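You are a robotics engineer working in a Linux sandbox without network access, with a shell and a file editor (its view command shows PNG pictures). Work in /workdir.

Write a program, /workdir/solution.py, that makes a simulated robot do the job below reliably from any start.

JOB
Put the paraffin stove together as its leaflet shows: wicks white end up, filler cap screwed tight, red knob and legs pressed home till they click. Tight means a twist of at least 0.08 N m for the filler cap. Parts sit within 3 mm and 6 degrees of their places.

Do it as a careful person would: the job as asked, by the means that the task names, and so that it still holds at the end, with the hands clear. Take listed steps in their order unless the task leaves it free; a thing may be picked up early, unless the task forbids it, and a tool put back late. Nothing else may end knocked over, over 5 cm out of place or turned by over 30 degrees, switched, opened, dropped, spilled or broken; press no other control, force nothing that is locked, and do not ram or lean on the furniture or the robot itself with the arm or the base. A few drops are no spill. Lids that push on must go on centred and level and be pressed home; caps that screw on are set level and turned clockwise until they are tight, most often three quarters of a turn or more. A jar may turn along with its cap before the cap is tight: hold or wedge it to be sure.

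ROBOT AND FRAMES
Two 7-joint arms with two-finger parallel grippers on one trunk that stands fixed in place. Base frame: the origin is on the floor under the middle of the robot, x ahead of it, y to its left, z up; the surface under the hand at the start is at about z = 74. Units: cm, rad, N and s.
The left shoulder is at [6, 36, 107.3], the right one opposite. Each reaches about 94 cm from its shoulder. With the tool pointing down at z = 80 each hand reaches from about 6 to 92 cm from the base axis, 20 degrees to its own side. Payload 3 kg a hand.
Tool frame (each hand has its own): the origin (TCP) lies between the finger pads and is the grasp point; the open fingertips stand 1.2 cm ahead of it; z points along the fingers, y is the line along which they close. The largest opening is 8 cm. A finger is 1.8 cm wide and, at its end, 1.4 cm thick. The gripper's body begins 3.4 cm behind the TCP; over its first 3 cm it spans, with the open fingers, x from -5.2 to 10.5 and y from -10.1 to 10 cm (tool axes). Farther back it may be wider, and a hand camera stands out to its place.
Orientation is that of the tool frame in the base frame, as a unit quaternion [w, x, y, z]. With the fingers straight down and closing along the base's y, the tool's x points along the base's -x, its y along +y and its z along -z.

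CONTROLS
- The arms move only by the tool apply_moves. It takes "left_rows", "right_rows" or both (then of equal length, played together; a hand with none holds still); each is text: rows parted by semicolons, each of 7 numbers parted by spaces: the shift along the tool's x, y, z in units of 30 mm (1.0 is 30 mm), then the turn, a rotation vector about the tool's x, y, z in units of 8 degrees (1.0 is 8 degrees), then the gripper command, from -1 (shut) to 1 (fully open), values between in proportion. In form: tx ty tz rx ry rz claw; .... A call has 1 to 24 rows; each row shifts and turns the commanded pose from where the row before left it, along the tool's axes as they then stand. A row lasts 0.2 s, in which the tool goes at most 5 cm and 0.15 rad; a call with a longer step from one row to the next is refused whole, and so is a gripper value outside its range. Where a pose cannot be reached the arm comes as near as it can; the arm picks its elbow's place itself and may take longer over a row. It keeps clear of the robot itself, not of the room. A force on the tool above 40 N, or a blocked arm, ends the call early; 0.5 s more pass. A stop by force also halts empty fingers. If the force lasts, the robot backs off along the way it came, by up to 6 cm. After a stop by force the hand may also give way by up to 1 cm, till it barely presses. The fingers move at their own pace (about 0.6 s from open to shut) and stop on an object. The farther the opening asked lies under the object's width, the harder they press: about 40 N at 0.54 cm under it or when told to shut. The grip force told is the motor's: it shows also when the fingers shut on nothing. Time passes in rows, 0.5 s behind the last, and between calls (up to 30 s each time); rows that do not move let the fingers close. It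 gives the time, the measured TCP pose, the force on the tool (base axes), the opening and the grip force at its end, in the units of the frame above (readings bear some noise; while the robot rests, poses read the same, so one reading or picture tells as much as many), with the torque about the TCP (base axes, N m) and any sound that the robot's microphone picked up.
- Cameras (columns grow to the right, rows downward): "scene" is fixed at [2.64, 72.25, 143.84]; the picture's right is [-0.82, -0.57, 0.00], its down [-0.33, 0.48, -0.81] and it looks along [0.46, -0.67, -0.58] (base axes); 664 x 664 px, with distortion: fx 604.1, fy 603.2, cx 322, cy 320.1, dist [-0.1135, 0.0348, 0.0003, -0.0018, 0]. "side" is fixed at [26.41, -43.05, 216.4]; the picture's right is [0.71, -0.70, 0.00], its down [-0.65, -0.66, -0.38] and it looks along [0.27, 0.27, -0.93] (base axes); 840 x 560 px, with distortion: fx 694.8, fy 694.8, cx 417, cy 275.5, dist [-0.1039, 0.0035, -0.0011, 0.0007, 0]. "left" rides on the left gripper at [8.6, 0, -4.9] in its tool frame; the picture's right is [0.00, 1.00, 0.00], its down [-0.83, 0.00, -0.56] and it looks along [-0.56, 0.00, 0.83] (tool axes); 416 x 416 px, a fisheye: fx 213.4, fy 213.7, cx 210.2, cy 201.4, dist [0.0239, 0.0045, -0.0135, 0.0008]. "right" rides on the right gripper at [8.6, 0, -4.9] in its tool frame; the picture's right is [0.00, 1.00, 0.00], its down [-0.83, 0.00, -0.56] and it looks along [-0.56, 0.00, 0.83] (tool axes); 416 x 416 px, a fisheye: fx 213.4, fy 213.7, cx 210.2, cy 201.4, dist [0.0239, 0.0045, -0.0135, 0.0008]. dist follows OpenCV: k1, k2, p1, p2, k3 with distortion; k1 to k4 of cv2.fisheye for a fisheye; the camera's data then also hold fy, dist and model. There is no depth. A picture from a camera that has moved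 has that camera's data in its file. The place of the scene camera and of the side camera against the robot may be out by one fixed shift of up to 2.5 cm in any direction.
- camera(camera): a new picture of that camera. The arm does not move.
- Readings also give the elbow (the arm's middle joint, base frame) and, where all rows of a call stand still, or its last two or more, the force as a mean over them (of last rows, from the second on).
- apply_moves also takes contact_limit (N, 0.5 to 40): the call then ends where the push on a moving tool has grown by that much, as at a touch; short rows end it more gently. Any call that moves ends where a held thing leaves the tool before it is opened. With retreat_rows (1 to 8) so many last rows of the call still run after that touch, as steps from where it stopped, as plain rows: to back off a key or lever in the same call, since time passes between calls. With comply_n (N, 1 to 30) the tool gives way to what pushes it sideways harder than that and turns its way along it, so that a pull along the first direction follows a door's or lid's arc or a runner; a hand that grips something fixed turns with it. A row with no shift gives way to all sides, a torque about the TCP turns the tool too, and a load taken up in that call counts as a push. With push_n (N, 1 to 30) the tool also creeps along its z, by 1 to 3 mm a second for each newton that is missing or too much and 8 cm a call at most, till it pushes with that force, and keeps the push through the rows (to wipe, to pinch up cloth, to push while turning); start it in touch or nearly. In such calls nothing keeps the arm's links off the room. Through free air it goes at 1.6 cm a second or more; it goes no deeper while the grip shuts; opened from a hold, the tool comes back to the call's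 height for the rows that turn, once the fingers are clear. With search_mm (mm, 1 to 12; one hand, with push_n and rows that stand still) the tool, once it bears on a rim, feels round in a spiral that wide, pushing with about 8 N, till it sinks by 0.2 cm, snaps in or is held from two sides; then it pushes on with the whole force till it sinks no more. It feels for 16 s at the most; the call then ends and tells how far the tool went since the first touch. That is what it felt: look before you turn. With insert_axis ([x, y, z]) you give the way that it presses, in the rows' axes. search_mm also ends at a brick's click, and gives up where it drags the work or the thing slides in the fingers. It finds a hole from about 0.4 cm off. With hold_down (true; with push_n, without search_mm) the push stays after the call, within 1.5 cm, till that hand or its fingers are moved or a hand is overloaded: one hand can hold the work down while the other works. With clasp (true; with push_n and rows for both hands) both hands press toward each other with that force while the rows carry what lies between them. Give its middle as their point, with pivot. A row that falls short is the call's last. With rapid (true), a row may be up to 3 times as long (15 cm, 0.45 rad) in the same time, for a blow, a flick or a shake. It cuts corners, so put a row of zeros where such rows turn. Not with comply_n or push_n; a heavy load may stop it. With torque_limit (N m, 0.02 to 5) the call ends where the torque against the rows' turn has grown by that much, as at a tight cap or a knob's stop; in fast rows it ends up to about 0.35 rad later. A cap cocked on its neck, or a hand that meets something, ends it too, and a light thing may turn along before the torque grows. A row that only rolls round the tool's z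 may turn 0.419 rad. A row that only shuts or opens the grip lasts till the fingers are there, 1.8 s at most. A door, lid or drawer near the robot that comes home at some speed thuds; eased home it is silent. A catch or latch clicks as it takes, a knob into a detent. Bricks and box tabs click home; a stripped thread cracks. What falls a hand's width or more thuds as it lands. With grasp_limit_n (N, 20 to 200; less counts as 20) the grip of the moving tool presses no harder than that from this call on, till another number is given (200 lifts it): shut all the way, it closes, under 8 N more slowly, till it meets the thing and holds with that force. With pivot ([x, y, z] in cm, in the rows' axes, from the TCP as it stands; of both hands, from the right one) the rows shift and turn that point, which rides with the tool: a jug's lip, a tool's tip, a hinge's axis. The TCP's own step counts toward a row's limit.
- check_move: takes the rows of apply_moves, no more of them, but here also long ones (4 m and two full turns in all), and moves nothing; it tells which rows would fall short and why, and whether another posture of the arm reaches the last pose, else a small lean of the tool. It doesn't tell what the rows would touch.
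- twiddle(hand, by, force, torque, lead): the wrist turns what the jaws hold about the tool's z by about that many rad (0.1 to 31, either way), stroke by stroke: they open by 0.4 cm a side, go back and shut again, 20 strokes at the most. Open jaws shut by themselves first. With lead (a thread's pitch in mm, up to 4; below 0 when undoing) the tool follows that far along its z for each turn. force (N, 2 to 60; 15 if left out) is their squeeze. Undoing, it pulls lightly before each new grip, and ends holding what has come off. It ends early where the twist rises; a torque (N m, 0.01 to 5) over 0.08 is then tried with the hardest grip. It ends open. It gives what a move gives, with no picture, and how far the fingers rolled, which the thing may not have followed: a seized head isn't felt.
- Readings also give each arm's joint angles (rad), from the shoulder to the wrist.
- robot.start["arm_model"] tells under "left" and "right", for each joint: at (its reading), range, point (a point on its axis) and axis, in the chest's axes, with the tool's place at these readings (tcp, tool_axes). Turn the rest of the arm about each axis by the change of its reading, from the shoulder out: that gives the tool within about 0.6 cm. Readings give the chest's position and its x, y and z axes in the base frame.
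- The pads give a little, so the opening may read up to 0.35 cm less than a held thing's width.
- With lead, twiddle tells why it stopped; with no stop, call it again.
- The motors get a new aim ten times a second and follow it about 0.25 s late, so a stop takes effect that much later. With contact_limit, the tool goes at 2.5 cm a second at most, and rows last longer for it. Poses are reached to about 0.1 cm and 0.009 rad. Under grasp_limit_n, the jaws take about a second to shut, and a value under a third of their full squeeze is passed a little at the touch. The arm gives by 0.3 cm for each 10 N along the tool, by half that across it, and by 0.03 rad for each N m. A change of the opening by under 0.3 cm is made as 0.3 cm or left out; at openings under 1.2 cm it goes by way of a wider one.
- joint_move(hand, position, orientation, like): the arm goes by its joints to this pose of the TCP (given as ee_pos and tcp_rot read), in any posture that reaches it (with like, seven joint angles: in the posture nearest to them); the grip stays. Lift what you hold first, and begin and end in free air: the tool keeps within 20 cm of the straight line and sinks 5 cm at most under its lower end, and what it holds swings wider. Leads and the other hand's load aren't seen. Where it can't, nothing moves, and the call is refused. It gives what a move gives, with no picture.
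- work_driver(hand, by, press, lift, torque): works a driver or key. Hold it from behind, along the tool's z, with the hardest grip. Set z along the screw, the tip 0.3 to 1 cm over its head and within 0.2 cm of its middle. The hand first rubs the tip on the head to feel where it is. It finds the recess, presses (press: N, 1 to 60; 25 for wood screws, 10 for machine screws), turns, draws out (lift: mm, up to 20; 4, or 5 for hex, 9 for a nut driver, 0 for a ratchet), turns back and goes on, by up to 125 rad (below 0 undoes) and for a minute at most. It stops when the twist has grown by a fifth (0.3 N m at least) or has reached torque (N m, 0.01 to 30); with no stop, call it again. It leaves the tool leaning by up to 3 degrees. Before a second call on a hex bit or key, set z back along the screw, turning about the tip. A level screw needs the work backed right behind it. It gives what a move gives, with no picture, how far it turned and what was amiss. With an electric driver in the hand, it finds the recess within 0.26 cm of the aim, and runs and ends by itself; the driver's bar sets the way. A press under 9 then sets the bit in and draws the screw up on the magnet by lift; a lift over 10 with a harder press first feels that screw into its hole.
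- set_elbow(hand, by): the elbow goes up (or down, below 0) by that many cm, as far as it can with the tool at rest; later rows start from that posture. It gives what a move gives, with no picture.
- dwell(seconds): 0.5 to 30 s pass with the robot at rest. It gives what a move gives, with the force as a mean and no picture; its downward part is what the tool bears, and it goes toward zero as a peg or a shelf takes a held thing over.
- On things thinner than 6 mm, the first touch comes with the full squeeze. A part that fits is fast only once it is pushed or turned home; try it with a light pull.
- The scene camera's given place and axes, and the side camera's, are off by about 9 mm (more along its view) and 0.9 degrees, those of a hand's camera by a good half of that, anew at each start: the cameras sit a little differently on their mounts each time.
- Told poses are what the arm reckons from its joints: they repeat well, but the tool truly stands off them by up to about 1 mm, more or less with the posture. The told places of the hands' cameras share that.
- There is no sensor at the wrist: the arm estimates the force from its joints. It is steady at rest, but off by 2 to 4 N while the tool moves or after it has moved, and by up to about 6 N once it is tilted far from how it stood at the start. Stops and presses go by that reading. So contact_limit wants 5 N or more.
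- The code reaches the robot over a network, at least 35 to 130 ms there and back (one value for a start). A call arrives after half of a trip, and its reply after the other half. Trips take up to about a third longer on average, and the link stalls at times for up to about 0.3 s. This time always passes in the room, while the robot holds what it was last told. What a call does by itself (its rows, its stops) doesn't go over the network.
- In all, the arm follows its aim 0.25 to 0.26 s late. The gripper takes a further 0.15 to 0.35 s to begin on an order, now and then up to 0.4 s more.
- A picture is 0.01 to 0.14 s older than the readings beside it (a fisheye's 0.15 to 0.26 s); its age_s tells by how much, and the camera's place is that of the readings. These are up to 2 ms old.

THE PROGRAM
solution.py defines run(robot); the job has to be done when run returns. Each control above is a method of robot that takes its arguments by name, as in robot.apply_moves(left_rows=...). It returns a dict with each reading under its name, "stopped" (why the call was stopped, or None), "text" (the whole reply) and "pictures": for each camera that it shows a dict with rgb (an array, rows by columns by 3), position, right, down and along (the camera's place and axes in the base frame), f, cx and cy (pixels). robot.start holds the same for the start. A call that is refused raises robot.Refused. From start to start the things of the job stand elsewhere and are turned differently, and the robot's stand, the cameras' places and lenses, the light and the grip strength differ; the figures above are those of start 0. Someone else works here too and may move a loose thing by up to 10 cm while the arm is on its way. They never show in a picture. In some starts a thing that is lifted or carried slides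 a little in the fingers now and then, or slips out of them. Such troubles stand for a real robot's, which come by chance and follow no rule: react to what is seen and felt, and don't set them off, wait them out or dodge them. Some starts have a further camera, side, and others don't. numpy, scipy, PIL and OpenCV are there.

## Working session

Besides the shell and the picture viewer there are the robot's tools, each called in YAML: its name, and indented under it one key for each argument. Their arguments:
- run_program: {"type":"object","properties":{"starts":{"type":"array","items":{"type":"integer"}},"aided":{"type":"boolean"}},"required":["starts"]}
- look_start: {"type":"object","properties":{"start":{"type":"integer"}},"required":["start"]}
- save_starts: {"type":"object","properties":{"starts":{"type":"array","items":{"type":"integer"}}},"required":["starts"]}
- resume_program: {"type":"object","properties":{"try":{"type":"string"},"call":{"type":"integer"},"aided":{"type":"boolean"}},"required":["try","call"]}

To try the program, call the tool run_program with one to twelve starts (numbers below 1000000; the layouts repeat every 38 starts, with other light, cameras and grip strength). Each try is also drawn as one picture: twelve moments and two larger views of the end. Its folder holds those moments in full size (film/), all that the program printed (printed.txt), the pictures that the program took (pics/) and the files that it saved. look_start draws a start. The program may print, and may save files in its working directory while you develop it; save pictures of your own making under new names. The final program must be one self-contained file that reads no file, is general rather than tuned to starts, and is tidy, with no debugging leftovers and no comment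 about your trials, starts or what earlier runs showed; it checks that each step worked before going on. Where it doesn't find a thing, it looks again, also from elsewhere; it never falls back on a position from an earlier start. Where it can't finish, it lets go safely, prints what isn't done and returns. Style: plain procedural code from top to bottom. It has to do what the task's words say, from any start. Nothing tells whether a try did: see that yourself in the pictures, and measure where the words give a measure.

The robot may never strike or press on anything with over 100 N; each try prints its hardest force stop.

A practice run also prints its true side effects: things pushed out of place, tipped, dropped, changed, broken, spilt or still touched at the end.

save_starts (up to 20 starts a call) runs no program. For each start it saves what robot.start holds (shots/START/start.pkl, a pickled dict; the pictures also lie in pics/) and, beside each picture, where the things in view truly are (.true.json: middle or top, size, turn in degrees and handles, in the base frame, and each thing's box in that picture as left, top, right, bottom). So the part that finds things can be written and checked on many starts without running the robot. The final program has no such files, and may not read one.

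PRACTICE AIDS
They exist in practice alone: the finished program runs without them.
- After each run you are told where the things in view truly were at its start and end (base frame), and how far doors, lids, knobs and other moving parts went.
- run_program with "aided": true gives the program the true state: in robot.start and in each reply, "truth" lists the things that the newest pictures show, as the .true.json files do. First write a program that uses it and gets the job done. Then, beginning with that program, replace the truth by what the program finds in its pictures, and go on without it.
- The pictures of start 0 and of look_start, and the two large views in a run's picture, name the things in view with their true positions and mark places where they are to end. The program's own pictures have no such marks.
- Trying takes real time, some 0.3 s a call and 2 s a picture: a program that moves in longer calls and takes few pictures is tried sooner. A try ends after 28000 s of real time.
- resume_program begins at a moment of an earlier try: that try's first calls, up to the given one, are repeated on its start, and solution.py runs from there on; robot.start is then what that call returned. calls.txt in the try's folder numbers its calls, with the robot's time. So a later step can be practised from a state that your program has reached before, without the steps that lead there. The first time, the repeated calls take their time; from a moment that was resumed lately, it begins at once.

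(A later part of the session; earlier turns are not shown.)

View /workdir/runs/055_start2012/film.png

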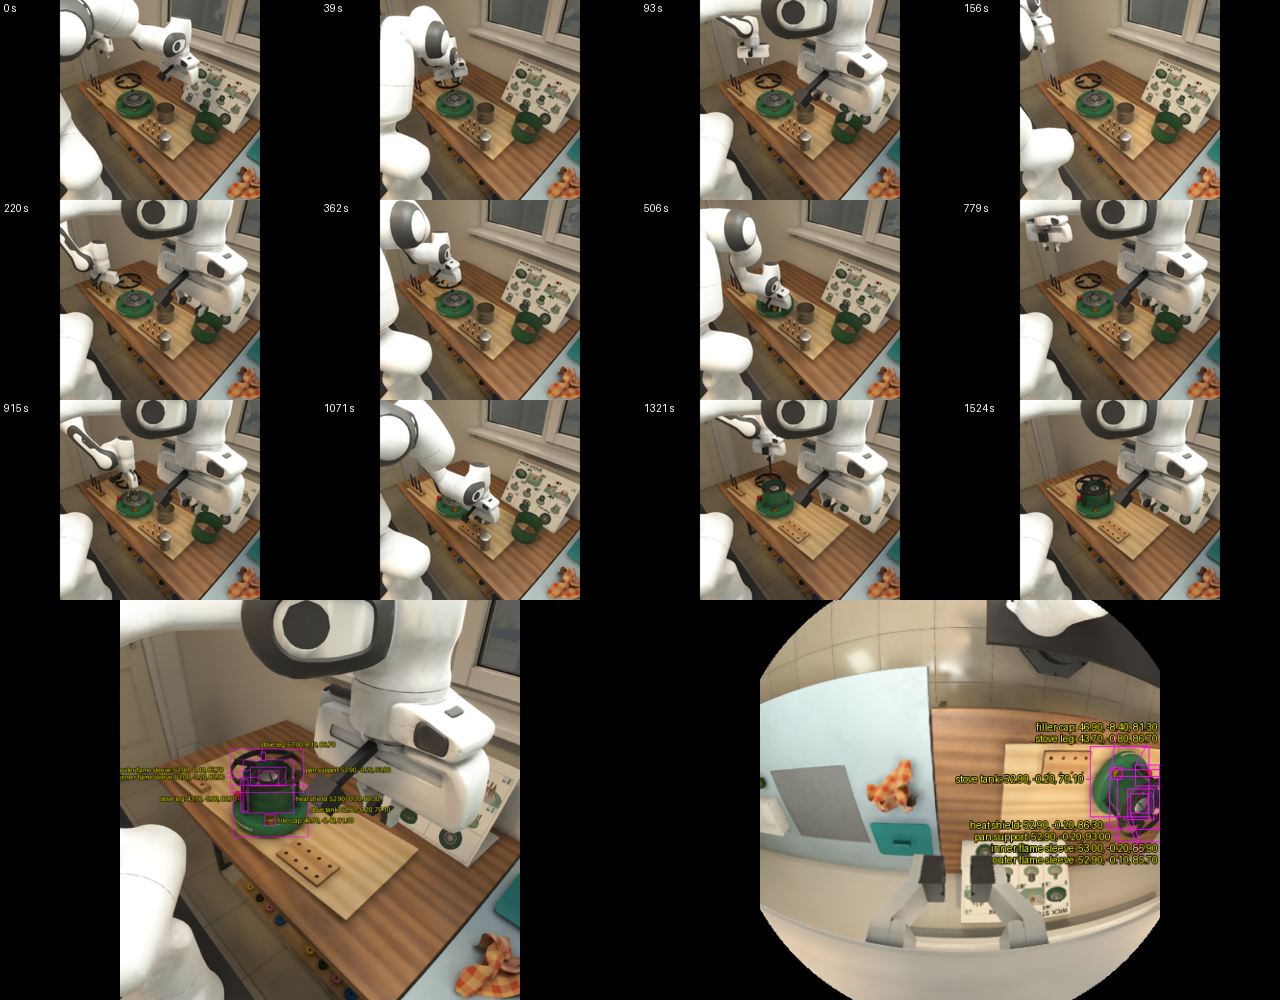

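```bash
cd /workdir; ls runs/055_start2012 runs/055_start2012/film | head -40; sed -n 420,900p solution.py
```

```text
runs/055_start2012:
calls.txt
film
film.png
pics
printed.txt
solution.py

runs/055_start2012/film:
00_0s.png
01_39s.png
02_93s.png
03_156s.png
04_220s.png
05_362s.png
06_506s.png
07_779s.png
08_915s.png
09_1071s.png
10_1321s.png
11_1524s.png
# An outline is a list of curves in a part's own frame: (tint, kind, points, tangents, outward normals).
# The kind is +1 where the tint is higher inside, -1 where it is lower and 'line' for a thin bright line.
# The tint 'any' takes every change of colour for an edge.

def circle(middle, radius, count):
    a = (np.arange(count) + 0.5) * 2 * math.pi / max(count, 1)
    normals = np.stack([np.cos(a), np.sin(a), 0 * a], 1)
    return middle + radius * normals, np.cross(UP, normals), normals


def stroke(start, end, normal, count):
    return np.linspace(start, end, count), np.tile(unit(end - start), (count, 1)), np.tile(normal, (count, 1))


def joined(curves):
    return tuple(np.concatenate(column) for column in zip(*curves))


def only(curve, keep):
    return tuple(array[keep] for array in curve)


def facing(eye, curve):
    return ((eye - curve[0]) * curve[2]).sum(1) > 0


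def cylinder(eye, radius, low, high, count, ends=(True, True), sides=8):
    """The silhouette of a cylinder round the z axis."""
    pieces = []
    for z, sign, wanted in ((low, -1, ends[0]), (high, 1, ends[1])):
        points, tangents, normals = rim = circle(UP * z, radius, count)
        keep = (facing(eye, rim) != ((eye[2] - z) * sign > 0)) & wanted
        pieces.append((points[keep], tangents[keep], normals[keep] + sign * UP))
    distance = math.hypot(eye[0], eye[1])
    for side in (-1, 1) if distance > 1.1 * radius else ():
        normal = flat(bearing(eye) + side * math.acos(radius / distance))
        inset = (high - low) / sides / 2
        pieces.append(stroke(radius * normal + UP * (low + inset), radius * normal + UP * (high - inset), normal, sides))
    return joined(pieces)


def behind(eye, points, foot, axis, radius, length):
    """Which points a cylinder hides from the eye."""
    start = eye - foot
    ways = points - eye
    h0, dh = start @ axis, ways @ axis + 1e-9
    a, b = start - h0 * axis, ways - np.outer(dh, axis)
    ends = np.sort(np.stack([-h0 / dh, (length - h0) / dh]), 0)
    low, high = np.maximum(ends[0], 0.0), np.minimum(ends[1], 0.985)
    t = np.clip(-(b @ a) / ((b * b).sum(1) + 1e-9), low, np.maximum(low, high))
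    return (low < high) & (np.linalg.norm(a + t[:, None] * b, axis=1) < radius)


def edges(shot, outline, pose, reach, screens):
    """Looks across the outline for edges: the points, the pixels they move per cm, the gaps and their weights."""
    p, R = pose
    eye = camera(shot)[0]
    steps = np.arange(-reach - 2, reach + 2.01, 0.5)
    found = [(np.zeros((0, 3)), np.zeros((0, 3)), np.zeros(0), np.zeros(0))]
    for name, kind, points, tangents, normals in outline((eye - p) @ R):
        points = p + points @ R.T
        pixels = project(shot, points)
        keep = sample(shot['clear'], pixels) > 0.99
        for screen in shot.get('screens', screens):
            keep &= ~behind(eye, points, *screen)
        if not keep.any():
            continue
        points, pixels, tangents, normals = points[keep], pixels[keep], tangents[keep] @ R.T, normals[keep] @ R.T
        rates = (project(shot, points[:, None] + 0.01 * np.eye(3)) - pixels[:, None]) / 0.01
        along = np.einsum('ni,nij->nj', tangents, rates)
        across = np.stack([along[:, 1], -along[:, 0]], 1) / (np.linalg.norm(along, axis=1)[:, None] + 1e-9)
        across *= np.where(np.einsum('ni,nij,nj->n', normals, rates, across) < 0, -1.0, 1.0)[:, None]
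        zoom = np.maximum(1.0, 15.0 / np.linalg.norm(points - eye, axis=1))[:, None]
        line = pixels[:, None] + steps[:, None] * (across * zoom)[:, None]
        colours = sample(shot['rgb'], line)
        colours = colours / (colours.sum(2).mean(1) + 60.0)[:, None, None]
        if name == 'any':
            fall = colours[:, 2:-6] - colours[:, 6:-2]
            response = np.abs(fall.sum(2)) / 2 + 3 * np.abs(fall - fall.mean(2, keepdims=True)).sum(2)
        elif kind == 'line':
            response = (2 * colours[:, 4:-4] - colours[:, :-8] - colours[:, 8:]) @ TINTS[name]
        else:
            response = (colours[:, 2:-6] - colours[:, 6:-2]) @ TINTS[name] * kind
        response = response * (sample(shot['clear'], line[:, 4:-4]) > 0.99)
        offsets = steps[4:-4]
        best = np.clip((response * np.exp(-0.7 * (offsets / reach) ** 2)).argmax(1), 1, len(offsets) - 2)
        a, b, c = (response[np.arange(len(best)), best + k] for k in (-1, 0, 1))
        gaps = offsets[best] + 0.25 * np.clip((c - a) / np.maximum(2 * b - a - c, 1e-6), -2, 2)
        weights = ramp(b, 0.02, 0.12) * (b > np.maximum(a, c) - 0.1 * b)
        found.append((points, np.einsum('nij,nj->ni', rates, across / zoom), gaps, weights))
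    return joined(found)


def fit(shots, outline, pose, slack, reaches=(8, 5, 3, 2, 2), screens=(), about=None, mount=False):
    """Moves a pose until its outline lies on the pictures' edges; returns it and the share of edges that agree.

    slack tells how far the pose may be off, in shift and in turn, along and about the frame given as about.
    With mount the camera's seat on the hand is fitted too.
    """
    p, R = pose
    pivot, frame = about or (p, np.eye(3))
    hand = shots[0]['hand']
    slack = np.r_[slack, [0.7] * 3 + [0.012] * 3] if mount else np.array(slack, float)
    moved = np.r_[np.zeros(6), state['mount'][hand]][:len(slack)]
    for reach in reaches:
        blocks = []
        for shot in shots:
            points, rates, gaps, weights = edges(shot, outline, (p, R), reach, screens)
            eye, axes = camera(shot)
            J = np.hstack([rates @ frame, np.cross(points - pivot, rates) @ frame,
                           -rates @ axes, -np.cross(points - eye, rates) @ axes])
            blocks.append((J[:, :len(slack)], gaps, weights))
        J, gaps, weights = joined(blocks)
        if len(gaps) < 8:
            return (p, R), 0.0
        change = np.zeros(len(slack))
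        for scale in (reach, reach / 2, reach / 3, reach / 4, reach / 4):
            w = weights / (1 + ((gaps - J @ change) / scale) ** 2) ** 2 / max(1.0, reach / 2)
            change = np.linalg.solve(J.T @ (J * w[:, None]) + np.diag(slack ** -2.0),
                                     J.T @ (w * gaps) - moved / slack ** 2)
        shift, twist, moved = frame @ change[:3], turn(frame @ change[3:6]), moved + change
        p, R, pivot = pivot + twist @ (p - pivot) + shift, twist @ R, pivot + shift
        if mount:
            state['mount'][hand] = moved[6:]
    whole = sum(len(curve[2]) for shot in shots for curve in outline((camera(shot)[0] - p) @ R))
    return (p, R), float(np.sum(weights * (np.abs(gaps - J @ change) < 0.9)) / max(len(gaps), 0.3 * whole))


# ---------------------------------------------------------------- the tank, the board and the leaflet

def tank_silhouette(eye):
    """Where the lines of sight graze the tank's rounded upper or lower edge."""
    middles, tangents, normals = circle(UP * 4.38, 10.85, 90)
    for upper in (True, False):
        out, up = ((eye - middles) * normals).sum(1), eye[2] - middles[:, 2]
        slope = np.arctan2(up, out) - np.arccos(1.0 / np.maximum(np.hypot(out, up), 1.0))
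        middles[upper & (slope < 0), 2] = 1.27
    normals = normals * np.cos(slope)[:, None] + UP * np.sin(slope)[:, None]
    return middles + normals, tangents, normals


def tank_outline(eye):
    done = state['done']
    curves = [('green', 1, *tank_silhouette(eye))]
    if ('heat shield', 0) not in done:
        curves.append(('green', -1, *circle(UP * 6.32, 7.67, 70)))
    for k, tube in enumerate(TUBES):
        if ('wick', k) not in done and ('inner sleeve', 0) not in done:
            curves.append(('light', 'line', *circle(polar(tube), 0.70, 12)))
    for k, socket in enumerate(SOCKETS):
        if ('leg', k) not in done:
            curves.append(('light', 'line', *circle(polar(socket), 0.845, 20)))
    if ('filler cap', 0) not in done:
        curves.append(('light', 1, *circle(polar(NECK), 0.76, 16)))
    if ('red knob', 0) not in done:
        curves.append(('green', -1, *circle(polar(SPINDLE) - UP * 1.4, 0.85, 16)))
    for name, k in done if ('inner sleeve', 0) in done else ():
        if name in ('filler cap', 'red knob', 'leg'):
            foot = at_height(polar(PARTS[name]['places'][k]), PARTS[name].get('home', PARTS[name]['seat']))
            curves += [(*curve[:2], curve[2] + foot, *curve[3:]) for curve in outline_of(name, on_wood=True)(eye - foot)]
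    return curves


def tank_middle(shots):
    """Where a green ring round a grey or covered middle shows best, and how well."""
    marks = [('green', 5.3, 1.0, (8.3, 11.2)), ('green', 5.3, -0.5, (0.0, 7.0)), ('wood', 5.3, -1.0, (0.0, 7.0))]
    score, middle, _ = hunt(shots, marks, grid((62, 0), (42, 56)))[0]
    return middle, score


def tank_yaw(shots, middle):
    """The yaw that puts the neck and the spindle on the spots that are neither green nor grey."""
    ring = circle(at_height(middle, BOARD + 5.7), 1.0, 360)[2]
    profile = np.zeros(360)
    for shot in shots:
        spots = ramp(tint(shot, 'green'), 0.05, -0.05) * np.maximum(ramp(tint(shot, 'brass'), 0.0, 0.3), layer(shot, 'red'))
        for radius in (9.8, 10.2, 10.6):
            profile += sample(spots * shot['clear'], project(shot, at_height(middle, BOARD + 5.7) + radius * ring))
    profile = sum(np.roll(profile, k) for k in range(-4, 5))
    score = np.sqrt(np.roll(profile, -int(NECK[1]))) + np.sqrt(np.roll(profile, -int(SPINDLE[1])))
    return math.radians(np.argmax(score) + 0.5)


def white_balance(shots, middle):
    """The gains that give the board round the tank its usual colour."""
    ring = circle(middle, 15.0, 120)[0]
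    colours = np.concatenate([sample(shot['rgb'] * (layer(shot, 'wood') * shot['clear'] > 0.9)[..., None],
                                     project(shot, ring)) for shot in shots])
    colours = colours[(colours[:, 0] > 60) & (colours[:, 0] < 250)]
    lightest = colours[colours[:, 1] / colours[:, 0] >= np.median(colours[:, 1] / colours[:, 0])]
    return np.float32(WOOD / np.median(lightest / lightest.sum(1, keepdims=True), 0))


def board_outline(eye):
    curves = []
    for k in range(4):
        normal, along = flat(k * math.pi / 2), flat((k + 1) * math.pi / 2)
        middle, half = normal * BOARD_HALF[k % 2], 0.95 * along * BOARD_HALF[1 - k % 2]
        curves.append(stroke(middle - half, middle + half, normal, int(norm(half))))
    edge = joined(curves)
    return [('light', 1, *only(edge, ~facing(eye, edge)))]


def find_board(shots):
    a, b = BOARD_HALF
    bands = [((a - 2, a, -b, b), (a, a + 2, -b, b)), ((-a, 2 - a, -b, b), (-a - 2, -a, -b, b)),
             ((-a, a, b - 2, b), (-a, a, b, b + 2)), ((-a, a, -b, 2 - b), (-a, a, -b - 2, -b))]
    marks = [('light', 0.0, weight, shape) for band in bands for weight, shape in zip((1.0, -1.0), band)]
    points = grid(state['tank'][0], (32, 66))
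    under_tank = (np.abs(points - state['tank'][0])[..., :2] < [10, 18]).all(-1)
    _, middle, yaw = hunt(shots, marks, points, np.radians(np.arange(-10, 11, 1.0)), under_tank)[0]
    p, R = fit(shots, board_outline, (at_height(middle, BOARD), spun(yaw)), [1, 1, 0.001, 1e-4, 1e-4, 0.02])[0]
    return at_height(p, BOARD), spun(bearing(R[:, 0]))


def find_leaflet(shots):
    """The middle of the leaflet's foot and the way it leans."""
    points = grid(state['tank'][0] + vec(20, -20, 0), (30, 55))
    marks = [('pale', TABLE - BOARD, 1.0, (0, 2, -20, 20)), ('wood', TABLE - BOARD, 1.0, (-2, 0, -20, 20)),
             ('wood', TABLE - BOARD, -1.0, (0, 2, -20, 20)), ('wood', TABLE - BOARD, 0.3, (0, 2, 22, 26))]
    behind_board = ((points - state['board'][0]) @ state['board'][1])[..., 0] > BOARD_HALF[0]
    _, foot, yaw = hunt(shots, marks, points, np.radians(np.arange(-15, 16, 2.0)), behind_board)[0]
    return at_height(foot, TABLE), spun(yaw)


def view_pose(target, yaw, ahead, above, lean=(0.0, 0.0)):
    """A pose from which the target lies so far towards the camera's side of the fingers and so far beyond them."""
    R = upright(yaw) @ turn([*lean, 0.0])
    return target - R[:, 0] * ahead - R[:, 2] * above, R


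# ---------------------------------------------------------------- the parts
# A part's own frame has its origin in the middle of its lower end and z along its axis.

def pan_outline(eye):
    curves = [cylinder(eye, 10.64, 0.0, 1.7, 90)]
    for z in (0.0, 1.7):
        points, tangents, normals = rim = circle(UP * z, 10.22, 90)
        curves.append(only((points, tangents, -normals), facing(eye, rim) == (z > 0)))
    for k in range(3):
        boss = 9.2 * flat(k * THIRD)
        points, tangents, normals = cylinder(eye - boss, 1.1, 0.0, 1.17, 20, sides=2)
        curves.append(only((points + boss, tangents, normals), np.linalg.norm((points + boss)[:, :2], axis=1) < 9.3))
        curves.append(circle(boss + UP * 1.17, 0.42, 8))
        along = flat((k + 0.5) * THIRD)
        for normal in (np.cross(UP, along), np.cross(along, UP)):
            z = 0.86 if eye @ normal > 0.19 else 2.7
            curves.append(stroke(3.8 * along + 0.19 * normal + UP * z, 8.5 * along + 0.19 * normal + UP * z, normal, 10))
    return [('light', -1, *joined(curves))]


def leg_outline(eye, bare):
    shaft = cylinder(eye, 0.58, 0.15 if bare else 2.5, 11.0, 24, (bare, False), 16)
    step = only(cylinder(eye, 0.5, 11.0, 11.12, 24, (False, True), 1), slice(0, 12))
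    step = only(step, np.abs(step[0] @ unit(np.cross(UP, eye))) > 0.42)
    tip = cylinder(eye, 0.18, 12.5, 12.6, 12, (False, True), 1)
    return joined([shaft, step, cylinder(eye, 0.35, 11.5, 12.2, 0, sides=2), tip])


def wick_outline(eye, bare):
    collar = circle(UP * 3.7, 0.45, 24)
    collar = only((*collar[:2], np.tile(UP, (24, 1))), facing(eye, collar))
    if bare:
        sides = 'any', 1, *joined([cylinder(eye, 0.4, 0.1, 1.0, 24, (True, False), 1), cylinder(eye, 0.49, 0.8, 3.5, 0)])
    else:
        sides = 'brass', 1, *cylinder(eye, 0.49, 1.6, 3.5, 12, (False, False), 6)
    return [sides, ('brass', 1, *collar), ('brass', -1, *cylinder(eye, 0.38, 3.9, 4.7, 16, (False, True), 2))]


def outline_of(name, bare=False, on_wood=False):
    """A part's outline; bare adds the lower end, which a rack or a guide would hide."""
    def outline(eye):
        if name == 'filler cap':
            shape = cylinder(eye, 1.44, 0.08, 1.72, 36, sides=3)
            return [('brass', 1, *shape), ('any', 1, *shape)]
        if name == 'red knob':
            return [('red', 1, *cylinder(eye, 1.3, 0.0, 1.85, 36, sides=3))]
        if name == 'wick':
            return wick_outline(eye, bare)
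        if name == 'leg':
            return [('light' if on_wood and not bare else 'any', -1, *leg_outline(eye, bare))]
        if name == 'inner sleeve':
            shape = cylinder(eye, 2.8, 0.0, 8.14, 40, (True, False), 12)
            lid = circle(UP * 8.14, 2.8, 40)
            return [('any', 1, *shape), ('brass', -1, *only(lid, (eye[2] > 10.0) | facing(eye, lid)))]
        if name == 'outer sleeve':
            return [('blue', 'line', *circle(UP * 8.19, 5.145, 70)),
                    ('any', 1, *cylinder(eye, 5.22, 0.0, 8.0, 50, (True, False)))]
        if name == 'heat shield':
            return [('blue', 'line', *circle(UP * 9.5, 7.32, 80)),
                    ('green', 1, *cylinder(eye, 7.35, 0.0, 9.0, 60, (True, False)))]
        return pan_outline(eye)
    return outline


def dot(name, z, inner, around):
    return [(name, z, 1.0, (0.0, inner)), (name, z, -1.0, (around, around + 0.7))]


def hoop(name, z, radius, width):
    return [(name, z, 1.0, (radius - width, radius + width)), (name, z, -0.5, (radius + 1.2, radius + 2.0)),
            (name, z, -0.5, (radius - 2.0, radius - 1.2))]


def bar(name, z, length, width):
    return [(name, z, 1.0, (-length, length, -width, width)), (name, z, -0.5, (-length, length, width + 1.0, width + 1.7)),
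            (name, z, -0.5, (-length, length, -width - 1.7, -width - 1.0)),
            (name, z, -0.25, (length + 1.0, length + 1.7, -width, width)),
            (name, z, -0.25, (-length - 1.7, -length - 1.0, -width, width))]


# The parts in the order of the leaflet.
#   radius, height, wall, rod: its size; rack: the half widths and the height of the rack that it comes in
#   places: where it belongs on the tank
#   entry, seat, home: how high its lower end is above the tank's foot when it meets its guide, sits and is screwed down
#   hover: how far above its seat it is lined up; caught: how far above its seat it is safe in its guide
#   width: the opening when it is held; beside: where it is held, if not on its axis
#   grips, level_grips: the heights to hold it at when it stands and when it lies
#   standing, lying, colour: the marks by which it is found; sure: the share of its edges that have to be seen
PARTS = {
    'filler cap': dict(
        radius=1.5, height=1.8, places=[NECK], entry=6.4, seat=5.6, home=5.25, hover=4.0, caught=0.3,
        width=2.85, grips=(1.45, 1.75),
        standing=dot('brass', 0.5, 1.0, 2.4), colour='brass', sure=0.4),
    'red knob': dict(
        radius=1.35, height=1.85, places=[SPINDLE], entry=6.8, seat=5.5, hover=4.5, caught=1.15,
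        width=2.7, grips=(1.45, 1.75),
        standing=dot('red', 0.5, 1.0, 2.4), colour='red', sure=0.4),
    'wick': dict(
        radius=0.5, height=4.7, rod=3.7, rack=(2.2, 2.2, 1.2), places=TUBES, entry=7.8, seat=6.35, hover=7.0, caught=1.25,
        width=0.86, grips=(3.2, 3.6, 4.1), level_grips=(2.6, 3.2),
        standing=dot('pale', 4.4, 0.31, 0.9) + dot('brass', 2.5, 0.31, 1.5), colour='brass', sure=0.4),
    'inner sleeve': dict(
        radius=2.85, height=8.6, places=[MIDDLE], entry=7.8, seat=6.4, hover=7.0, caught=0.4,
        width=5.63, grips=(7.2, 6.2),
        standing=dot('pale', 8.2, 2.4, 3.6), lying=bar('pale', 2.2, 3.9, 2.2), colour='pale', sure=0.4),
    'outer sleeve': dict(
        radius=5.25, height=8.2, wall=0.25, places=[MIDDLE], entry=7.2, seat=6.35, hover=11.0, caught=0.8,
        width=0.3, beside=[(0, 5.12), (0, -5.12)], grips=(7.2,),
        standing=hoop('rim', 7.9, 5.15, 0.3), sure=0.3),
    'heat shield': dict(
        radius=7.42, height=9.5, wall=0.25, places=[MIDDLE], entry=7.2, seat=6.35, hover=11.0, caught=0.8,
        width=0.3, beside=[(0, 7.28), (0, -7.28)], grips=(8.5,),
        standing=hoop('pale', 9.2, 7.3, 0.3) + [('green', 4.5, 0.5, (7.0, 7.6))], sure=0.3),
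    'leg': dict(
        radius=0.6, height=12.6, rod=12.0, rack=(2.05, 2.75, 2.0), places=SOCKETS, entry=7.2, seat=5.2, hover=5.0, caught=1.5,
        width=1.14, grips=(9.7, 10.3, 11.0), level_grips=(6.3, 7.5, 9.0),
        standing=[mark for z in (3.5, 7.0, 10.5) for mark in dot('dark', z, 0.31, 1.5)], colour='dark', sure=0.4),
    'pan support': dict(
        radius=10.65, height=2.75, wall=0.45, places=[MIDDLE], entry=17.8, seat=16.35, hover=4.5, caught=0.5,
        width=0.38, beside=[(4.3, 0), (-4.3, 0), (5.8, 0), (-5.8, 0)], grips=(2.0,),
        standing=hoop('dark', 0.8, 10.45, 0.3), sure=0.35),
}
SQUAT = ('filler cap', 'red knob')
RACKED = ('wick', 'leg')
CLICKING = ('red knob', 'leg')


def seat_of(item):
    name, k = item
    return at_height(on_tank(PARTS[name]['places'][k]), state['tank'][0][2] + PARTS[name]['seat'])


def home_of(item):
    """A part's pose on the stove; the bosses of the pan support lie over the sockets."""
    return seat_of(item), state['tank'][1] @ spun(math.radians(SOCKETS[0][1]))


def middle_of(name, pose):
    return pose[0] + pose[1][:, 2] * PARTS[name]['height'] / 2


def tilt_of(pose):
    return angle(UP, pose[1][:, 2])


def flipped(name, pose):
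    return pose[0] + pose[1][:, 2] * PARTS[name]['height'], pointing(-pose[1][:, 2])


def has_fallen(name, pose):
    return name in RACKED and tilt_of(pose) > 0.1


def is_on_stove(pose):
    return norm((pose[0] - state['tank'][0])[:2]) < 11.0 and pose[0][2] > BOARD + 3.0


def outline_at(name, pose):
    return outline_of(name, has_fallen(name, pose), not is_on_stove(pose))


# ---------------------------------------------------------------- finding the parts
# state['loose'] holds, for each kind of part, the poses of those that are not on the stove yet.

LEVEL = [1.0, 1.0, 0.02, 1e-3, 1e-3, 0.3]
FREE = [1.0, 1.0, 0.5, 0.3, 0.3, 0.3]


def past_edge(point):
    """How far a point lies outside the board, and the way out."""
    p, R = state['board']
    local = (point - p) @ R
    over = np.abs(local[:2]) - BOARD_HALF
    k = int(np.argmax(over))
    return over[k], R[:, k] * np.sign(local[k])


def on_table(points):
    """Which points lie over the board or the table round it, whose front edge is close to the board's."""
    x, y, _ = np.moveaxis((points - state['board'][0]) @ state['board'][1], -1, 0)
    return (x > -BOARD_HALF[0] - 9.0) & (x < BOARD_HALF[0] + 16.0) & (np.abs(y) < BOARD_HALF[1] + 14.0)


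def level_under(point):
    """The height of the rack, the board or the table under a point."""
    for name, hole in state['racks']:
        if (np.abs((point - hole) @ state['board'][1])[:2] < PARTS[name]['rack'][:2]).all():
            return BOARD + PARTS[name]['rack'][2]
    return BOARD if past_edge(point)[0] < 0 else TABLE


def across_edge(name, point, z, yaw):
    """The pose of a part that stands on both the table and the board's edge, with its axis at height z over the point."""
    radius, height = PARTS[name]['radius'] - 0.05, PARTS[name]['height']
    over, out = past_edge(point)
    tilts = np.linspace(math.asin((BOARD - TABLE) / (2 * radius)), 0.7, 200)
    feet = (BOARD - TABLE) / np.tan(tilts) - radius * np.cos(tilts)
    steady = np.minimum.accumulate(feet + height / 2 * np.sin(tilts)) > 0
    tilt = tilts[np.argmin(np.abs(feet + z * np.sin(tilts) - over) + FAR * ~steady)]
    foot = at_height(point - out * z * math.sin(tilt), TABLE + radius * math.sin(tilt))
    return foot, turn(np.cross(UP, out) * tilt) @ spun(yaw)


def standing_poses(name, point, yaw=0.0):
    """The ways a part can stand with its middle near a point: on the board, on a rack, on the table or across the edge."""
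    radius = PARTS[name]['radius']
    over = past_edge(point)[0]
    poses = [(at_height(point, BOARD), spun(yaw))] if over < 1.0 else []
    if level_under(point) > BOARD:
        poses.append((at_height(point, level_under(point)), spun(yaw)))
    if over > radius - 1.0:
        poses.append((at_height(point, TABLE), spun(yaw)))
    if -0.7 < over < radius + 1.5 and name not in RACKED:
        poses.append(across_edge(name, point, PARTS[name]['height'] * (0.5 if name in SQUAT else 0.9), yaw))
    return poses


def lying_pose(name, point, heading):
    middle = at_height(point, level_under(point) + PARTS[name]['radius'] - 0.03)
    return middle - flat(heading) * PARTS[name]['height'] / 2, pointing(flat(heading))


def fit_part(shots, name, pose, slack, reaches=(6, 4, 3, 2, 2)):
    """Fits a part's pose; a round part does not turn about its own axis."""
    about = middle_of(name, pose), np.eye(3)
    pose, quality = fit(shots, outline_at(name, pose), pose, slack, reaches, screens_but(name), about)
    return (pose if name == 'pan support' else (pose[0], pointing(pose[1][:, 2]))), quality


def screens_but(name):
    """The cylinders that can hide something: the tank and the big parts."""
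    screens = [(state['tank'][0], UP, 11.3, 5.3)]
    for other in ('inner sleeve', 'outer sleeve', 'heat shield'):
        if other != name and (other, 0) in state['done']:
            screens.append((seat_of((other, 0)), UP, PARTS[other]['radius'] + 0.1, PARTS[other]['height']))
    return screens


def surest(results):
    """Of (pose, quality) pairs the one with the best quality."""
    return max(results, key=lambda result: result[1])


def fit_resting(shots, name, pose):
    """Fits a part that rests as the first guess does; a pose in which it could not stay counts for less."""
    radius, height = PARTS[name]['radius'], PARTS[name]['height']
    pose, quality = fit_part(shots, name, pose, LEVEL)
    slanting = 0.03 < tilt_of(pose) < 1.0
    for _ in range(2 * slanting):
        pose = across_edge(name, middle_of(name, pose), height / 2, bearing(pose[1][:, 0]))
```

```bash
cd /workdir; sed -n 900,1330p solution.py
```

```text
        pose = across_edge(name, middle_of(name, pose), height / 2, bearing(pose[1][:, 0]))
        pose, quality = fit_part(shots, name, pose, LEVEL, (4, 3, 2, 2))
    over, hull = past_edge(middle_of(name, pose))[0], placed(pose, hull_of(name))
    if slanting:
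        can_stay = -0.3 < over < radius + 0.8
    elif hull[:, 2].min() > BOARD - 0.5:
        can_stay = over < 0.3
    else:
        can_stay = all(past_edge(point)[0] > -0.25 for point in hull if point[2] < BOARD)
    return pose, quality * (1.0 - 0.05 * slanting if can_stay else 0.7)


def best_pose(shots, name, guesses):
    """The best of several first guesses; a part that fits none of them well may lean on something else."""
    pose, quality = surest(fit_resting(shots, name, guess) for guess in guesses)
    if name not in RACKED:
        free, better = fit_part(shots, name, pose, FREE, (4, 3, 2, 2))
        if better > quality + (0.25 if name in SQUAT else 0.08):
            return free, better
    return pose, quality


def guesses_at(name, point):
    yaws = np.arange(8) * THIRD / 8 if name == 'pan support' else [0.0]
    guesses = [guess for yaw in yaws for guess in standing_poses(name, point, yaw)]
    if name in SQUAT:
        guesses += [lying_pose(name, point, heading) for heading in np.arange(4) * math.pi / 4]
    return guesses


def agreement(shots, colour, points, screens=()):
    """The share of the pictures that show a kind of surface at the points; one or two alone count for less."""
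    total, count = 0.0, 0.0
    for shot in shots:
        pixels = project(shot, points).astype(np.float32)
        seen = cv2.remap(shot['clear'], pixels, None, cv2.INTER_LINEAR)
        for screen in screens:
            seen = seen * ~behind(camera(shot)[0], points.reshape(-1, 3), *screen).reshape(seen.shape)
        total, count = total + seen * cv2.remap(layer(shot, colour), pixels, None, cv2.INTER_LINEAR), count + seen
    return total / np.maximum(count, 2.2 + 0.1 * len(shots))


def cloud_of(shots, name, points, allowed, top, solids):
    """The points in space at which the pictures agree on a part's colour and where nothing known is."""
    colour, screens = PARTS[name]['colour'], screens_but(name)
    cloud = np.vstack([points[allowed & (agreement(shots, colour, points + UP * z, screens) > 0.68)] + UP * z
                       for z in np.arange(TABLE + CELL, top, CELL)])
    cloud = cloud[::1 + len(cloud) // 30000]
    return cloud[distances(cloud, solids) > 0.15]


def leaning_in(shots, name, hole):
    """First guesses for a wick or leg that leans in a hole of its rack."""
    slopes = grid((0, 0), (7.2, 7.2)) / 8.0 + UP
    deepest = PARTS[name]['rack'][2]
    ways, mouth = slopes / np.linalg.norm(slopes, axis=-1, keepdims=True), hole + UP * (deepest + 0.1)
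    scores = sum(agreement(shots, colour, mouth + ways * (z - 1.0))
                 for colour, z, weight, _ in PARTS[name]['standing'] if weight > 0)
    way = ways.reshape(-1, 3)[np.argmax(cv2.blur(scores, (3, 3)))]
    return [(mouth - way * depth, pointing(way)) for depth in np.arange(0.2, deepest + 0.1, 0.5)] * bool(scores.max() > 0.7)


def best_rod(cloud, radius, length):
    """The points that make up the rod with the most points in it and the fewest close round it."""
    pairs = cloud[np.random.default_rng(0).integers(len(cloud), size=(2, 40000))]
    spans = np.linalg.norm(pairs[0] - pairs[1], axis=1)
    best, most = np.zeros(len(cloud), bool), 0.0
    for start, end in zip(*pairs[:, (spans > 0.55 * length) & (spans < length)][:, :1500]):
        ways = cloud - (start + end) / 2
        along = ways @ unit(end - start)
        across = np.sqrt(np.abs((ways * ways).sum(1) - along ** 2)) + FAR * (np.abs(along) > 0.65 * length)
        score = np.sum(across < radius + 0.15) - 0.5 * np.sum(np.abs(across - radius - 1.0) < 0.4)
        if score > most:
            best, most = across < radius + 0.15, score
    return best


def rods_in(cloud, radius, length):
    """Lists of first guesses for the rods that a cloud of points holds."""
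    found = []
    while len(found) < 4 and len(cloud) > 20:
        rod = cloud[best_rod(cloud, radius, length)]
        if len(rod) < 5 * length:
            break
        axis = np.linalg.svd(rod - rod.mean(0), full_matrices=False)[2][0]
        middle = rod.mean(0) + axis * np.percentile((rod - rod.mean(0)) @ axis, [3, 97]).mean()
        found.append([(middle - way * (length / 2 + slide), pointing(way)) for way in (axis, -axis) for slide in (0, -0.5, 0.5)])
        cloud = cloud[distances(cloud, np.array([solid(found[-1][0], length, 0.0)])) > 1.0]
    return found


def lumps_in(cloud, radius, height):
    """Lists of first guesses, turned every way, for the parts that the thickest places of a cloud of points may be."""
    ways = [UP] + [flat(k * math.pi / 4) * math.sin(tilt) + UP * math.cos(tilt) for tilt in (0.5, 1.05, 1.57) for k in range(8)]
    found = []
    while len(found) < 3 and len(cloud) > 20:
        near = np.linalg.norm(cloud[::1 + len(cloud) // 300, None] - cloud, axis=2) < math.hypot(radius, height / 2)
        lump = near[np.argmax(near.sum(1))]
        found.append([(cloud[lump].mean(0) - way * height / 2, pointing(way)) for way in ways])
        cloud = cloud[~lump]
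    return found


def fallen_rods(shots, name, points, allowed, standing):
    """The poses and qualities of wicks or legs that lean or lie in any way."""
    part = PARTS[name]
    solids = np.array([*room(*state['loose'][name])] + [solid(pose, part['height'], 0.9) for pose in standing])
    cloud = cloud_of(shots, name, points, allowed, BOARD + 3.0 + part['rod'] / 2, solids)
    groups = rods_in(cloud, part['radius'], part['rod'])
    for p, _ in state['loose']['pan support'] * (name == 'leg'):
        clear_of_pan = np.linalg.norm((cloud - p)[:, :2], axis=1) > PARTS['pan support']['radius'] + 2.0
        groups += rods_in(cloud[clear_of_pan], part['radius'], part['rod'])
    groups += [leaning_in(shots, name, hole) for kind, hole in state['racks']
               if kind == name and all(norm(hole - pose[0]) > 1.0 for pose in standing)]
    found = []
    for guesses in filter(None, groups):
        fits = [fit_part(shots, name, guess, FREE, (8, 6, 4, 3, 2, 2)) for guess in guesses]
        pose, quality = surest(fits)
        lowest = placed(pose, hull_of(name))[:, 2].min()
        ground = BOARD if past_edge(middle_of(name, pose))[0] < 0 and lowest > BOARD - 0.5 else TABLE
        if TABLE - 0.4 < lowest < BOARD + 2.6:
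            found.append((raised(pose, max(0.0, ground - lowest)), quality - 0.12))
    return found


def missing(name):
    return len(PARTS[name]['places']) - sum(item[0] == name for item in state['done'])


def distinct(name, found):
    """Of (pose, quality, score) entries the surest for each place, the surest first."""
    kept = []
    for entry in sorted(found, key=lambda entry: -entry[1] * entry[2]):
        ways = [middle_of(name, entry[0]) - middle_of(name, other[0]) for other in kept]
        if all(norm(way[:2]) > 2.0 * PARTS[name]['radius'] for way in ways):
            kept.append(entry)
    return kept


def candidates(shots, name, middle, reach):
    """The poses round a middle at which the pictures show this kind of part, as (pose, quality, score)."""
    part = PARTS[name]
    points = grid(at_height(middle, BOARD), np.add(reach, part['radius'] + 4.0))
    allowed = on_table(points) & (np.abs(points - middle)[..., :2] <= reach).all(-1)
    allowed &= np.linalg.norm((points - state['tank'][0])[..., :2], axis=-1) > 11.0 + part['radius']
    on_leaflet = (points - state['leaflet'][0]) @ state['leaflet'][1]
    allowed &= (on_leaflet[..., 0] < 1.5 - part['radius']) | (np.abs(on_leaflet[..., 1]) > 21.0)
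    wanted = missing(name)
    spots = hunt(shots, part['standing'], points, allowed=allowed, count=wanted + 3 + 5 * (name in RACKED))
    usual = max(spots[wanted - 1][0], 0.05)
    found = [(*best_pose(shots, name, guesses_at(name, point)), score) for score, point, _ in spots if score > 0.5 * usual]
    for pose in state['loose'][name]:
        if (np.abs(middle_of(name, pose) - middle)[:2] <= reach).all():
            slack = FREE if has_fallen(name, pose) or is_on_stove(pose) else LEVEL
            found.append((*fit_part(shots, name, pose, slack), 0.7 * usual))
    if 'lying' in part:
        for score, point, heading in hunt(shots, part['lying'], points, np.arange(18) * math.pi / 18, allowed, 3):
            found.append((*best_pose(shots, name, [lying_pose(name, point, heading + k * math.pi) for k in (0, 1)]), score))
    standing = [pose for pose, quality, _ in distinct(name, found) if quality > 0.52 and tilt_of(pose) < 0.1]
    if name in RACKED and len(standing) < wanted:
        found += [(*result, usual) for result in fallen_rods(shots, name, points, allowed, standing)]
    return distinct(name, found)


# ---------------------------------------------------------------- room to move
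# A solid is a row of numbers: its foot, its axes, its length, its inner and outer radius and its two half widths.

def solid(pose, length, outer=FAR, inner=-FAR, half=(FAR, FAR)):
    return np.r_[pose[0], pose[1].ravel(), length, inner, outer, half]


def solids_of(name, pose):
    part = PARTS[name]
    if name != 'pan support':
        return [solid(pose, part['height'], part['radius'], part['radius'] - part.get('wall', FAR))]
    pieces = [solid(pose, 1.75, part['radius'], part['radius'] - part['wall'])]
    for k in range(3):
        fin = (k + 0.5) * THIRD
        pieces.append(solid(compose(pose, (9.2 * flat(k * THIRD), EYE)), 1.2, 1.1))
        pieces.append(solid(compose(pose, (6.7 * flat(fin), spun(fin))), part['height'], half=(3.7, 0.2)))
    return pieces


def room(*without):
    """Everything that is known to stand on the table, apart from the loose parts at the given poses."""
    solids = [solid((UP * (TABLE - 30), EYE), 30.0)]
    if 'board' in state:
        solids.append(solid(raised(state['board'], -5.0), 5.0, half=BOARD_HALF))
        solids.append(solid(compose(state['leaflet'], (0 * UP, turn([0, 0.56, 0]))), 31.0, half=(1.0, 22.0)))
    if 'tank' in state:
        solids += [solid(state['tank'], height, radius) for radius, height in ((12.0, 5.2), (7.8, 7.0), (2.35, 7.7))]
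        for places, radius in ((TUBES, 0.8), (SOCKETS, 1.0), ([NECK], 1.1), ([SPINDLE], 0.5)):
            solids += [solid((at_height(on_tank(place), BOARD), EYE), place[2], radius) for place in places]
    for name, point in state['racks']:
        solids.append(solid((point, state['board'][1]), PARTS[name]['rack'][2], half=PARTS[name]['rack'][:2]))
    for item in state['done']:
        solids += solids_of(item[0], home_of(item))
    for name, poses in state['loose'].items():
        solids += [piece for pose in poses if all(pose is not other for other in without) for piece in solids_of(name, pose)]
    return np.array(solids)


def distances(points, solids):
    """How far each point is from the nearest solid."""
    return each_distance(points, solids).min(0)


def each_distance(points, solids):
    u, v, h = np.moveaxis((points - solids[:, None, :3]) @ solids[:, 3:12].reshape(-1, 3, 3), -1, 0)
    length, inner, outer, a, b = solids[:, 12:].T[..., None]
    r = np.hypot(u, v)
    return np.maximum.reduce([inner - r, r - outer, np.abs(u) - a, np.abs(v) - b, -h, h - length])


def block(*bounds):
    """Points on a box's faces, so close together that no leg fits between them."""
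    points = corners(*[np.linspace(low, high, math.ceil((high - low) / 1.3) + 1) for low, high in bounds])
    return points[np.isclose(points[:, :, None], bounds).any((1, 2))]


FINGER = np.array([[x, share * np.interp(z, [-2.3, -0.5], [2.7, 1.4]), z] for x in (-0.9, 0.0, 0.9)
                   for share in (0.0, 0.5, 1.0) for z in (1.2, 0.6, 0.0, -0.5, -1.1, -1.7, -2.3, -2.9)])
BODY = np.vstack([block((-2, 2), (-10.3, 10.3), (-11.1, -3.4)), block((-3.2, 3.2), (-5, 5), (-11.1, -6)),
                  block((-5.25, -3), (-1.6, 1.6), (-8.1, -4.2)), block((7.2, 11), (-1.9, 1.9), (-8.2, -4.6)),
                  block((3.2, 7.1), (-1.3, 1.3), (-9.2, -6.6))])
BALLS = np.array([[0, 0, -12, 4.9], [0, 0, -16, 4.9], [0, 0, -21, 5.5], [0, 6.5, -13, 3.0], [0, -6.5, -13, 3.0]])


def fingers(gap):
    return np.vstack([(FINGER + [0, gap / 2, 0]) * [1, side, 1] for side in (-1, 1)])


def placed(pose, points):
    return pose[0] + points @ pose[1].T


def body_room(hand, pose, solids):
    """The least distance of the hand's body and the wrist from the solids."""
    balls = np.vstack([placed(pose, BALLS[:, :3]), wrist(hand, pose)])
    least = (distances(balls, solids) - [*BALLS[:, 3], 7.0]).min()
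    near = each_distance(placed(pose, BODY[::16]), solids).min(1) < 7.5
    return min(least, distances(placed(pose, BODY), solids[near]).min() if near.any() else 3.0)


def hull_of(name):
    """Points on a part's rims and sides, in its own frame."""
    radius, height = PARTS[name]['radius'], PARTS[name]['height']
    return np.vstack([circle(UP * z, radius, 6 + int(2 * radius))[0] for z in np.linspace(0, height, 4)])


def carried(hand):
    """The fingers and what they hold, as points in the tool's frame."""
    points = fingers(max(state['jaws'][hand], float(read(hand, 'opening'))))
    return np.vstack([points, placed(state['held'][1], hull_of(state['held'][0]))]) if state['held'] else points


def route(hand, start, end, points, solids):
    """The corners of a way up, across and down that keeps clear of the solids."""
    def is_clear(pose):
        below = placed(pose, np.vstack([points, BODY]))[:, 2].min() < CRUISE
        return not below and distances(placed(pose, points), solids).min() > 2.7 and body_room(hand, pose, solids) > 2.0

    for z in np.arange(CRUISE + 1.5, 125.0, 1.5):
        first, last = (raised(pose, max(0.0, z - pose[0][2])) for pose in (start, end))
        if all(is_clear(pose) for pose in [first] + between(hand, first, last, 2.5, 0.25)):
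            break
    return [first, first, last, last, end]


def glide(hand, pose):
    """Goes over everything that is known; on the way down it stops at anything that is not."""
    way = route(hand, tool(hand), pose, carried(hand), room())
    move(hand, *way[:-1], step=3.0 if state['held'] else 4.5)
    if way[-2][0][2] > pose[0][2] + 0.01:
        lower(hand, pose, 1.5, 16)


def is_aloft(pose):
    return pose[0][2] > ALOFT - 1.0


def aloft(hand, pose):
    """A pose high in free air, on the way from the shoulder to the given one."""
    p = at_height(shoulder(hand) + 45.0 * flat(bearing(pose[0] - shoulder(hand))), ALOFT)
    return pose if is_aloft(pose) else (p, upright(yaw_and_lean(hand, pose)[0]))


def wound_up(hand):
    return abs(read(hand, 'joint angles')[2]) > 1.1


def unwind(hand, pose):
    """Goes by the joints to a pose aloft and ends with the elbow upright."""
    way, yaw = bearing(pose[0] - shoulder(hand)), yaw_and_lean(hand, pose)[0]
    call('joint_move', hand=hand, position=list(pose[0]), orientation=list(np.roll(Rotation.from_matrix(pose[1]).as_quat(), 1)),
         like=[-SIDE[hand] * way, -0.2, 0.0, 2.1, 0.0, 1.4, SIDE[hand] * (yaw - way)])
    if state['reading']['stopped']:
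        raise Trouble(state['reading']['stopped'])


def go(hand, pose):
    """Goes to a pose; long ways are made by the joints, since straight ones wind the arm up."""
    if is_aloft(pose) or is_aloft(tool(hand)) or wound_up(hand):
        if not is_aloft(tool(hand)):
            glide(hand, aloft(hand, tool(hand)))
        try_to(unwind, hand, aloft(hand, pose))
    if misses(hand, pose) > 0.15:
        glide(hand, pose)


def park(hand):
    """Brings the hand well away from the work, or high up if the other one needs the room before its shoulder."""
    x, y, z = (33.0, 30.0, 150.0) if hand in state['held high'] else (32.0, 56.0, ALOFT + 2.0)
    rest = vec(x, y * SIDE[hand], z), DOWN
    if misses(hand, rest) > 3.0:
        go(hand, rest)


def use(hand):
    """Takes the other hand out of the way and makes this one ready."""
    park(OTHER[hand])
    state['hand'] = hand
    if wound_up(hand):
        go(hand, aloft(hand, tool(hand)))


def nearer_hand(point):
    return min(SIDE, key=lambda hand: norm(point - shoulder(hand)))


def view(hand, pose):
    """Takes a picture from the pose, or from the nearest one that is free and in reach."""
    solids = room()
    for _ in range(60):
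        inward = unit(at_height(shoulder(hand) - pose[0], 0.0))
        if not 23.0 < stretch(hand, pose) < 69.0:
            pose = pose[0] + inward * np.sign(stretch(hand, pose) - 46.0), pose[1]
        elif min(distances(placed(pose, carried(hand)), solids).min(), body_room(hand, pose, solids)) < 2.5:
            pose = raised(pose, 1.0)
    use(hand)
    go(hand, pose)
    return look(hand)


# ---------------------------------------------------------------- choosing a grip
# A grip is the tool's pose in the frame of the part; the tool may lean about the line along which the fingers close.

def grip_of(beside, height, lean, back, roll=0.0):
    R = DOWN @ turn([0.0, lean, 0.0]) @ spun(roll)
    return vec(*beside, height) - back * R[:, 2], R


def shallowness(name, height, lying):
    """A cost for grips that take in less of a part than the best one does, or in which a lying leg would sag."""
    short = abs(height - (7.0 if lying and name == 'leg' else PARTS[name]['grips'][0]))
    return short + 4.0 * short ** 2 * (name in SQUAT)


def grips_for(name, source, target):
    """The ways to hold a part, as (cost, beside, height, lean, back, roll), the cheapest first."""
    part = PARTS[name]
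    lying = [tilt_of(pose) > 1.0 for pose in (source, target)]
    heights, backs = part['grips'], (0.0, 0.25, 0.5, 0.8) if any(lying) or name in SQUAT else (0.0,)
    if any(lying) and name in RACKED:
        heights, backs = part['level_grips'], (0.0, 0.5, 0.9, 1.1, 1.2, 1.3, 1.4, 1.5, 1.6, 1.68)
    besides = [(0, 0), (0.45, 0), (-0.45, 0)] if name in SQUAT and not any(lying) else part.get('beside', [(0, 0)])
    if all(lying):
        shifts = [0.0] + [-1.3, 1.0] * (name in RACKED) + [-3.3, 2.8, -5.2, 4.2] * (name == 'leg')
        heights = [part['height'] / 2 + shift for shift in shifts]
        leans = [(2.0 * abs(lean), math.pi / 2 + lean) for lean in [0.0, -0.3, 0.3, -0.6, 0.6] + [-0.9, 0.9] * (name == 'leg')]
    elif any(lying):
        leans = [(0.0, lean) for lean in (0.8, 0.95, 1.1, 1.3)] + [(0.0, 0.6)] * lying[1]
    else:
        leans = [(2.0 * lean, lean) for lean in [0.0, 0.15, 0.3, 0.5] + [0.7, 0.9] * (name in RACKED)]
    aside = [0.5 * bool(j) if name in SQUAT else 0.1 * j for j in range(len(besides))]
    grips = {(cost + extra + shallowness(name, height + back, any(lying)), beside, height, sign * lean, back, 0.0)
             for cost, lean in leans for sign in (-1, 1) for height in heights
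             for extra, beside in zip(aside, besides) for back in backs if (back - 1.2) * abs(math.tan(lean)) <= 0.5}
    if all(lying) and part['height'] < 6.0:
        grips |= {(2.0 + back / 2 + abs(y), (0, y), heights[0], math.pi / 2, back, math.pi / 2) for y in (0.0, -0.5, 0.5)
                  for back in (0.4, 0.8, 0.9, 1.0, 1.1, 1.2, 1.3, 1.6, 1.9) if back < 0.85 + part['radius']}
    if all(lying) and name == 'wick':
        grips |= {(2.0 + cost + back / 2 + 2.0 * abs(roll), (0, 0), heights[0], lean, back, roll) for cost, lean in leans
                  for back in (0.9, 1.1, 1.2, 1.3) for roll in (-0.65, -0.35, 0.35, 0.65)}
    return sorted(grips)


def pose_cost(hand, pose, gap, solids, own):
    """How awkward a pose is; the fingers, open by gap, have to get there from above past the part's own solids."""
    if pose[1][2, 2] > -0.22 or abs(pose[1][2, 1]) > 0.65 or not 21.5 < stretch(hand, pose) < 71.3:
        return math.inf
    twist = abs(yaw_and_lean(hand, pose)[0] - easy_yaw(hand, pose[0]))
    if twist > 2.5 or bend(hand, pose) < -0.3:
        return math.inf
    tips = distances(placed(raised(pose, 0.35), fingers(gap)), solids).min() if gap else 1.0
    lowest = distances(placed(pose, fingers(gap)), solids).min() if tips < 0.6 else 0.2
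    inside = placed(pose, corners((-0.8, 0.8), np.linspace(-0.5, 0.5, 9) * (gap or 0.0), (0.9,)))
    if lowest < 0.03 or gap and ((distances(inside, solids) < 0.03) & (distances(inside, own) > 0.05)).any():
        return math.inf
    if gap and distances(np.vstack([placed(raised(pose, 0.7 * k), fingers(gap)) for k in range(1, 5)]), own).min() < 0.15:
        return math.inf
    body, near_part = body_room(hand, pose, solids), body_room(hand, pose, own)
    if body < 0.4 or near_part < 0.25:
        return math.inf
    from_trunk = pose[0][0] - 20.7 * pose[1][0, 2]
    strain = (0.25 * max(0.0, abs(stretch(hand, pose) - 46.5) - 20.5) + 2.0 * max(0.0, 0.4 - bend(hand, pose))
              + 0.1 * twist ** 2 + 0.4 * angle(-UP, pose[1][:, 2]) + 0.3 * max(0.0, 27.0 - from_trunk))
    return (strain + 3.0 * max(0.0, 0.6 - tips) + 1.5 * max(0.0, 1.5 - body) + max(0.0, 0.8 - near_part)
            + 15.0 * max(0.0, 0.15 - lowest))


def tried_before(pose):
    """A cost for poses like those that have led to trouble with this part."""
    return sum(max(0.0, 1.5 - 2.0 * norm(turn_of(R.T @ pose[1]))) for p, R in state['tried'] if norm(p - pose[0]) < 2.0)


def ways_to_hold(hand, name, pose, grip, gap, solids, sweeps=(0.0,)):
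    """The three best turns of a grip about the part's axis, as (cost, pose of the tool)."""
    own = np.array(solids_of(name, pose))
    spins = (np.arange(3) + 0.5) * THIRD if name == 'pan support' else np.arange(36) * math.pi / 18
    if name == 'pan support' and grip[0][0] < 0:
        spins = spins + math.pi
    ways = []
    for spin in spins:
        poses = [compose((pose[0], pose[1] @ spun(spin - sweep)), grip) for sweep in sweeps]
        ways.append((max(pose_cost(hand, each, gap, solids, own) for each in poses) + tried_before(poses[0]), poses[0]))
    return sorted((way for way in ways if way[0] < math.inf), key=lambda way: way[0])[:3]


def width_in(name, turned=DOWN):
    """How wide a part is between the fingers, with the tool turned so in the part's frame; it may be held by its ends."""
```

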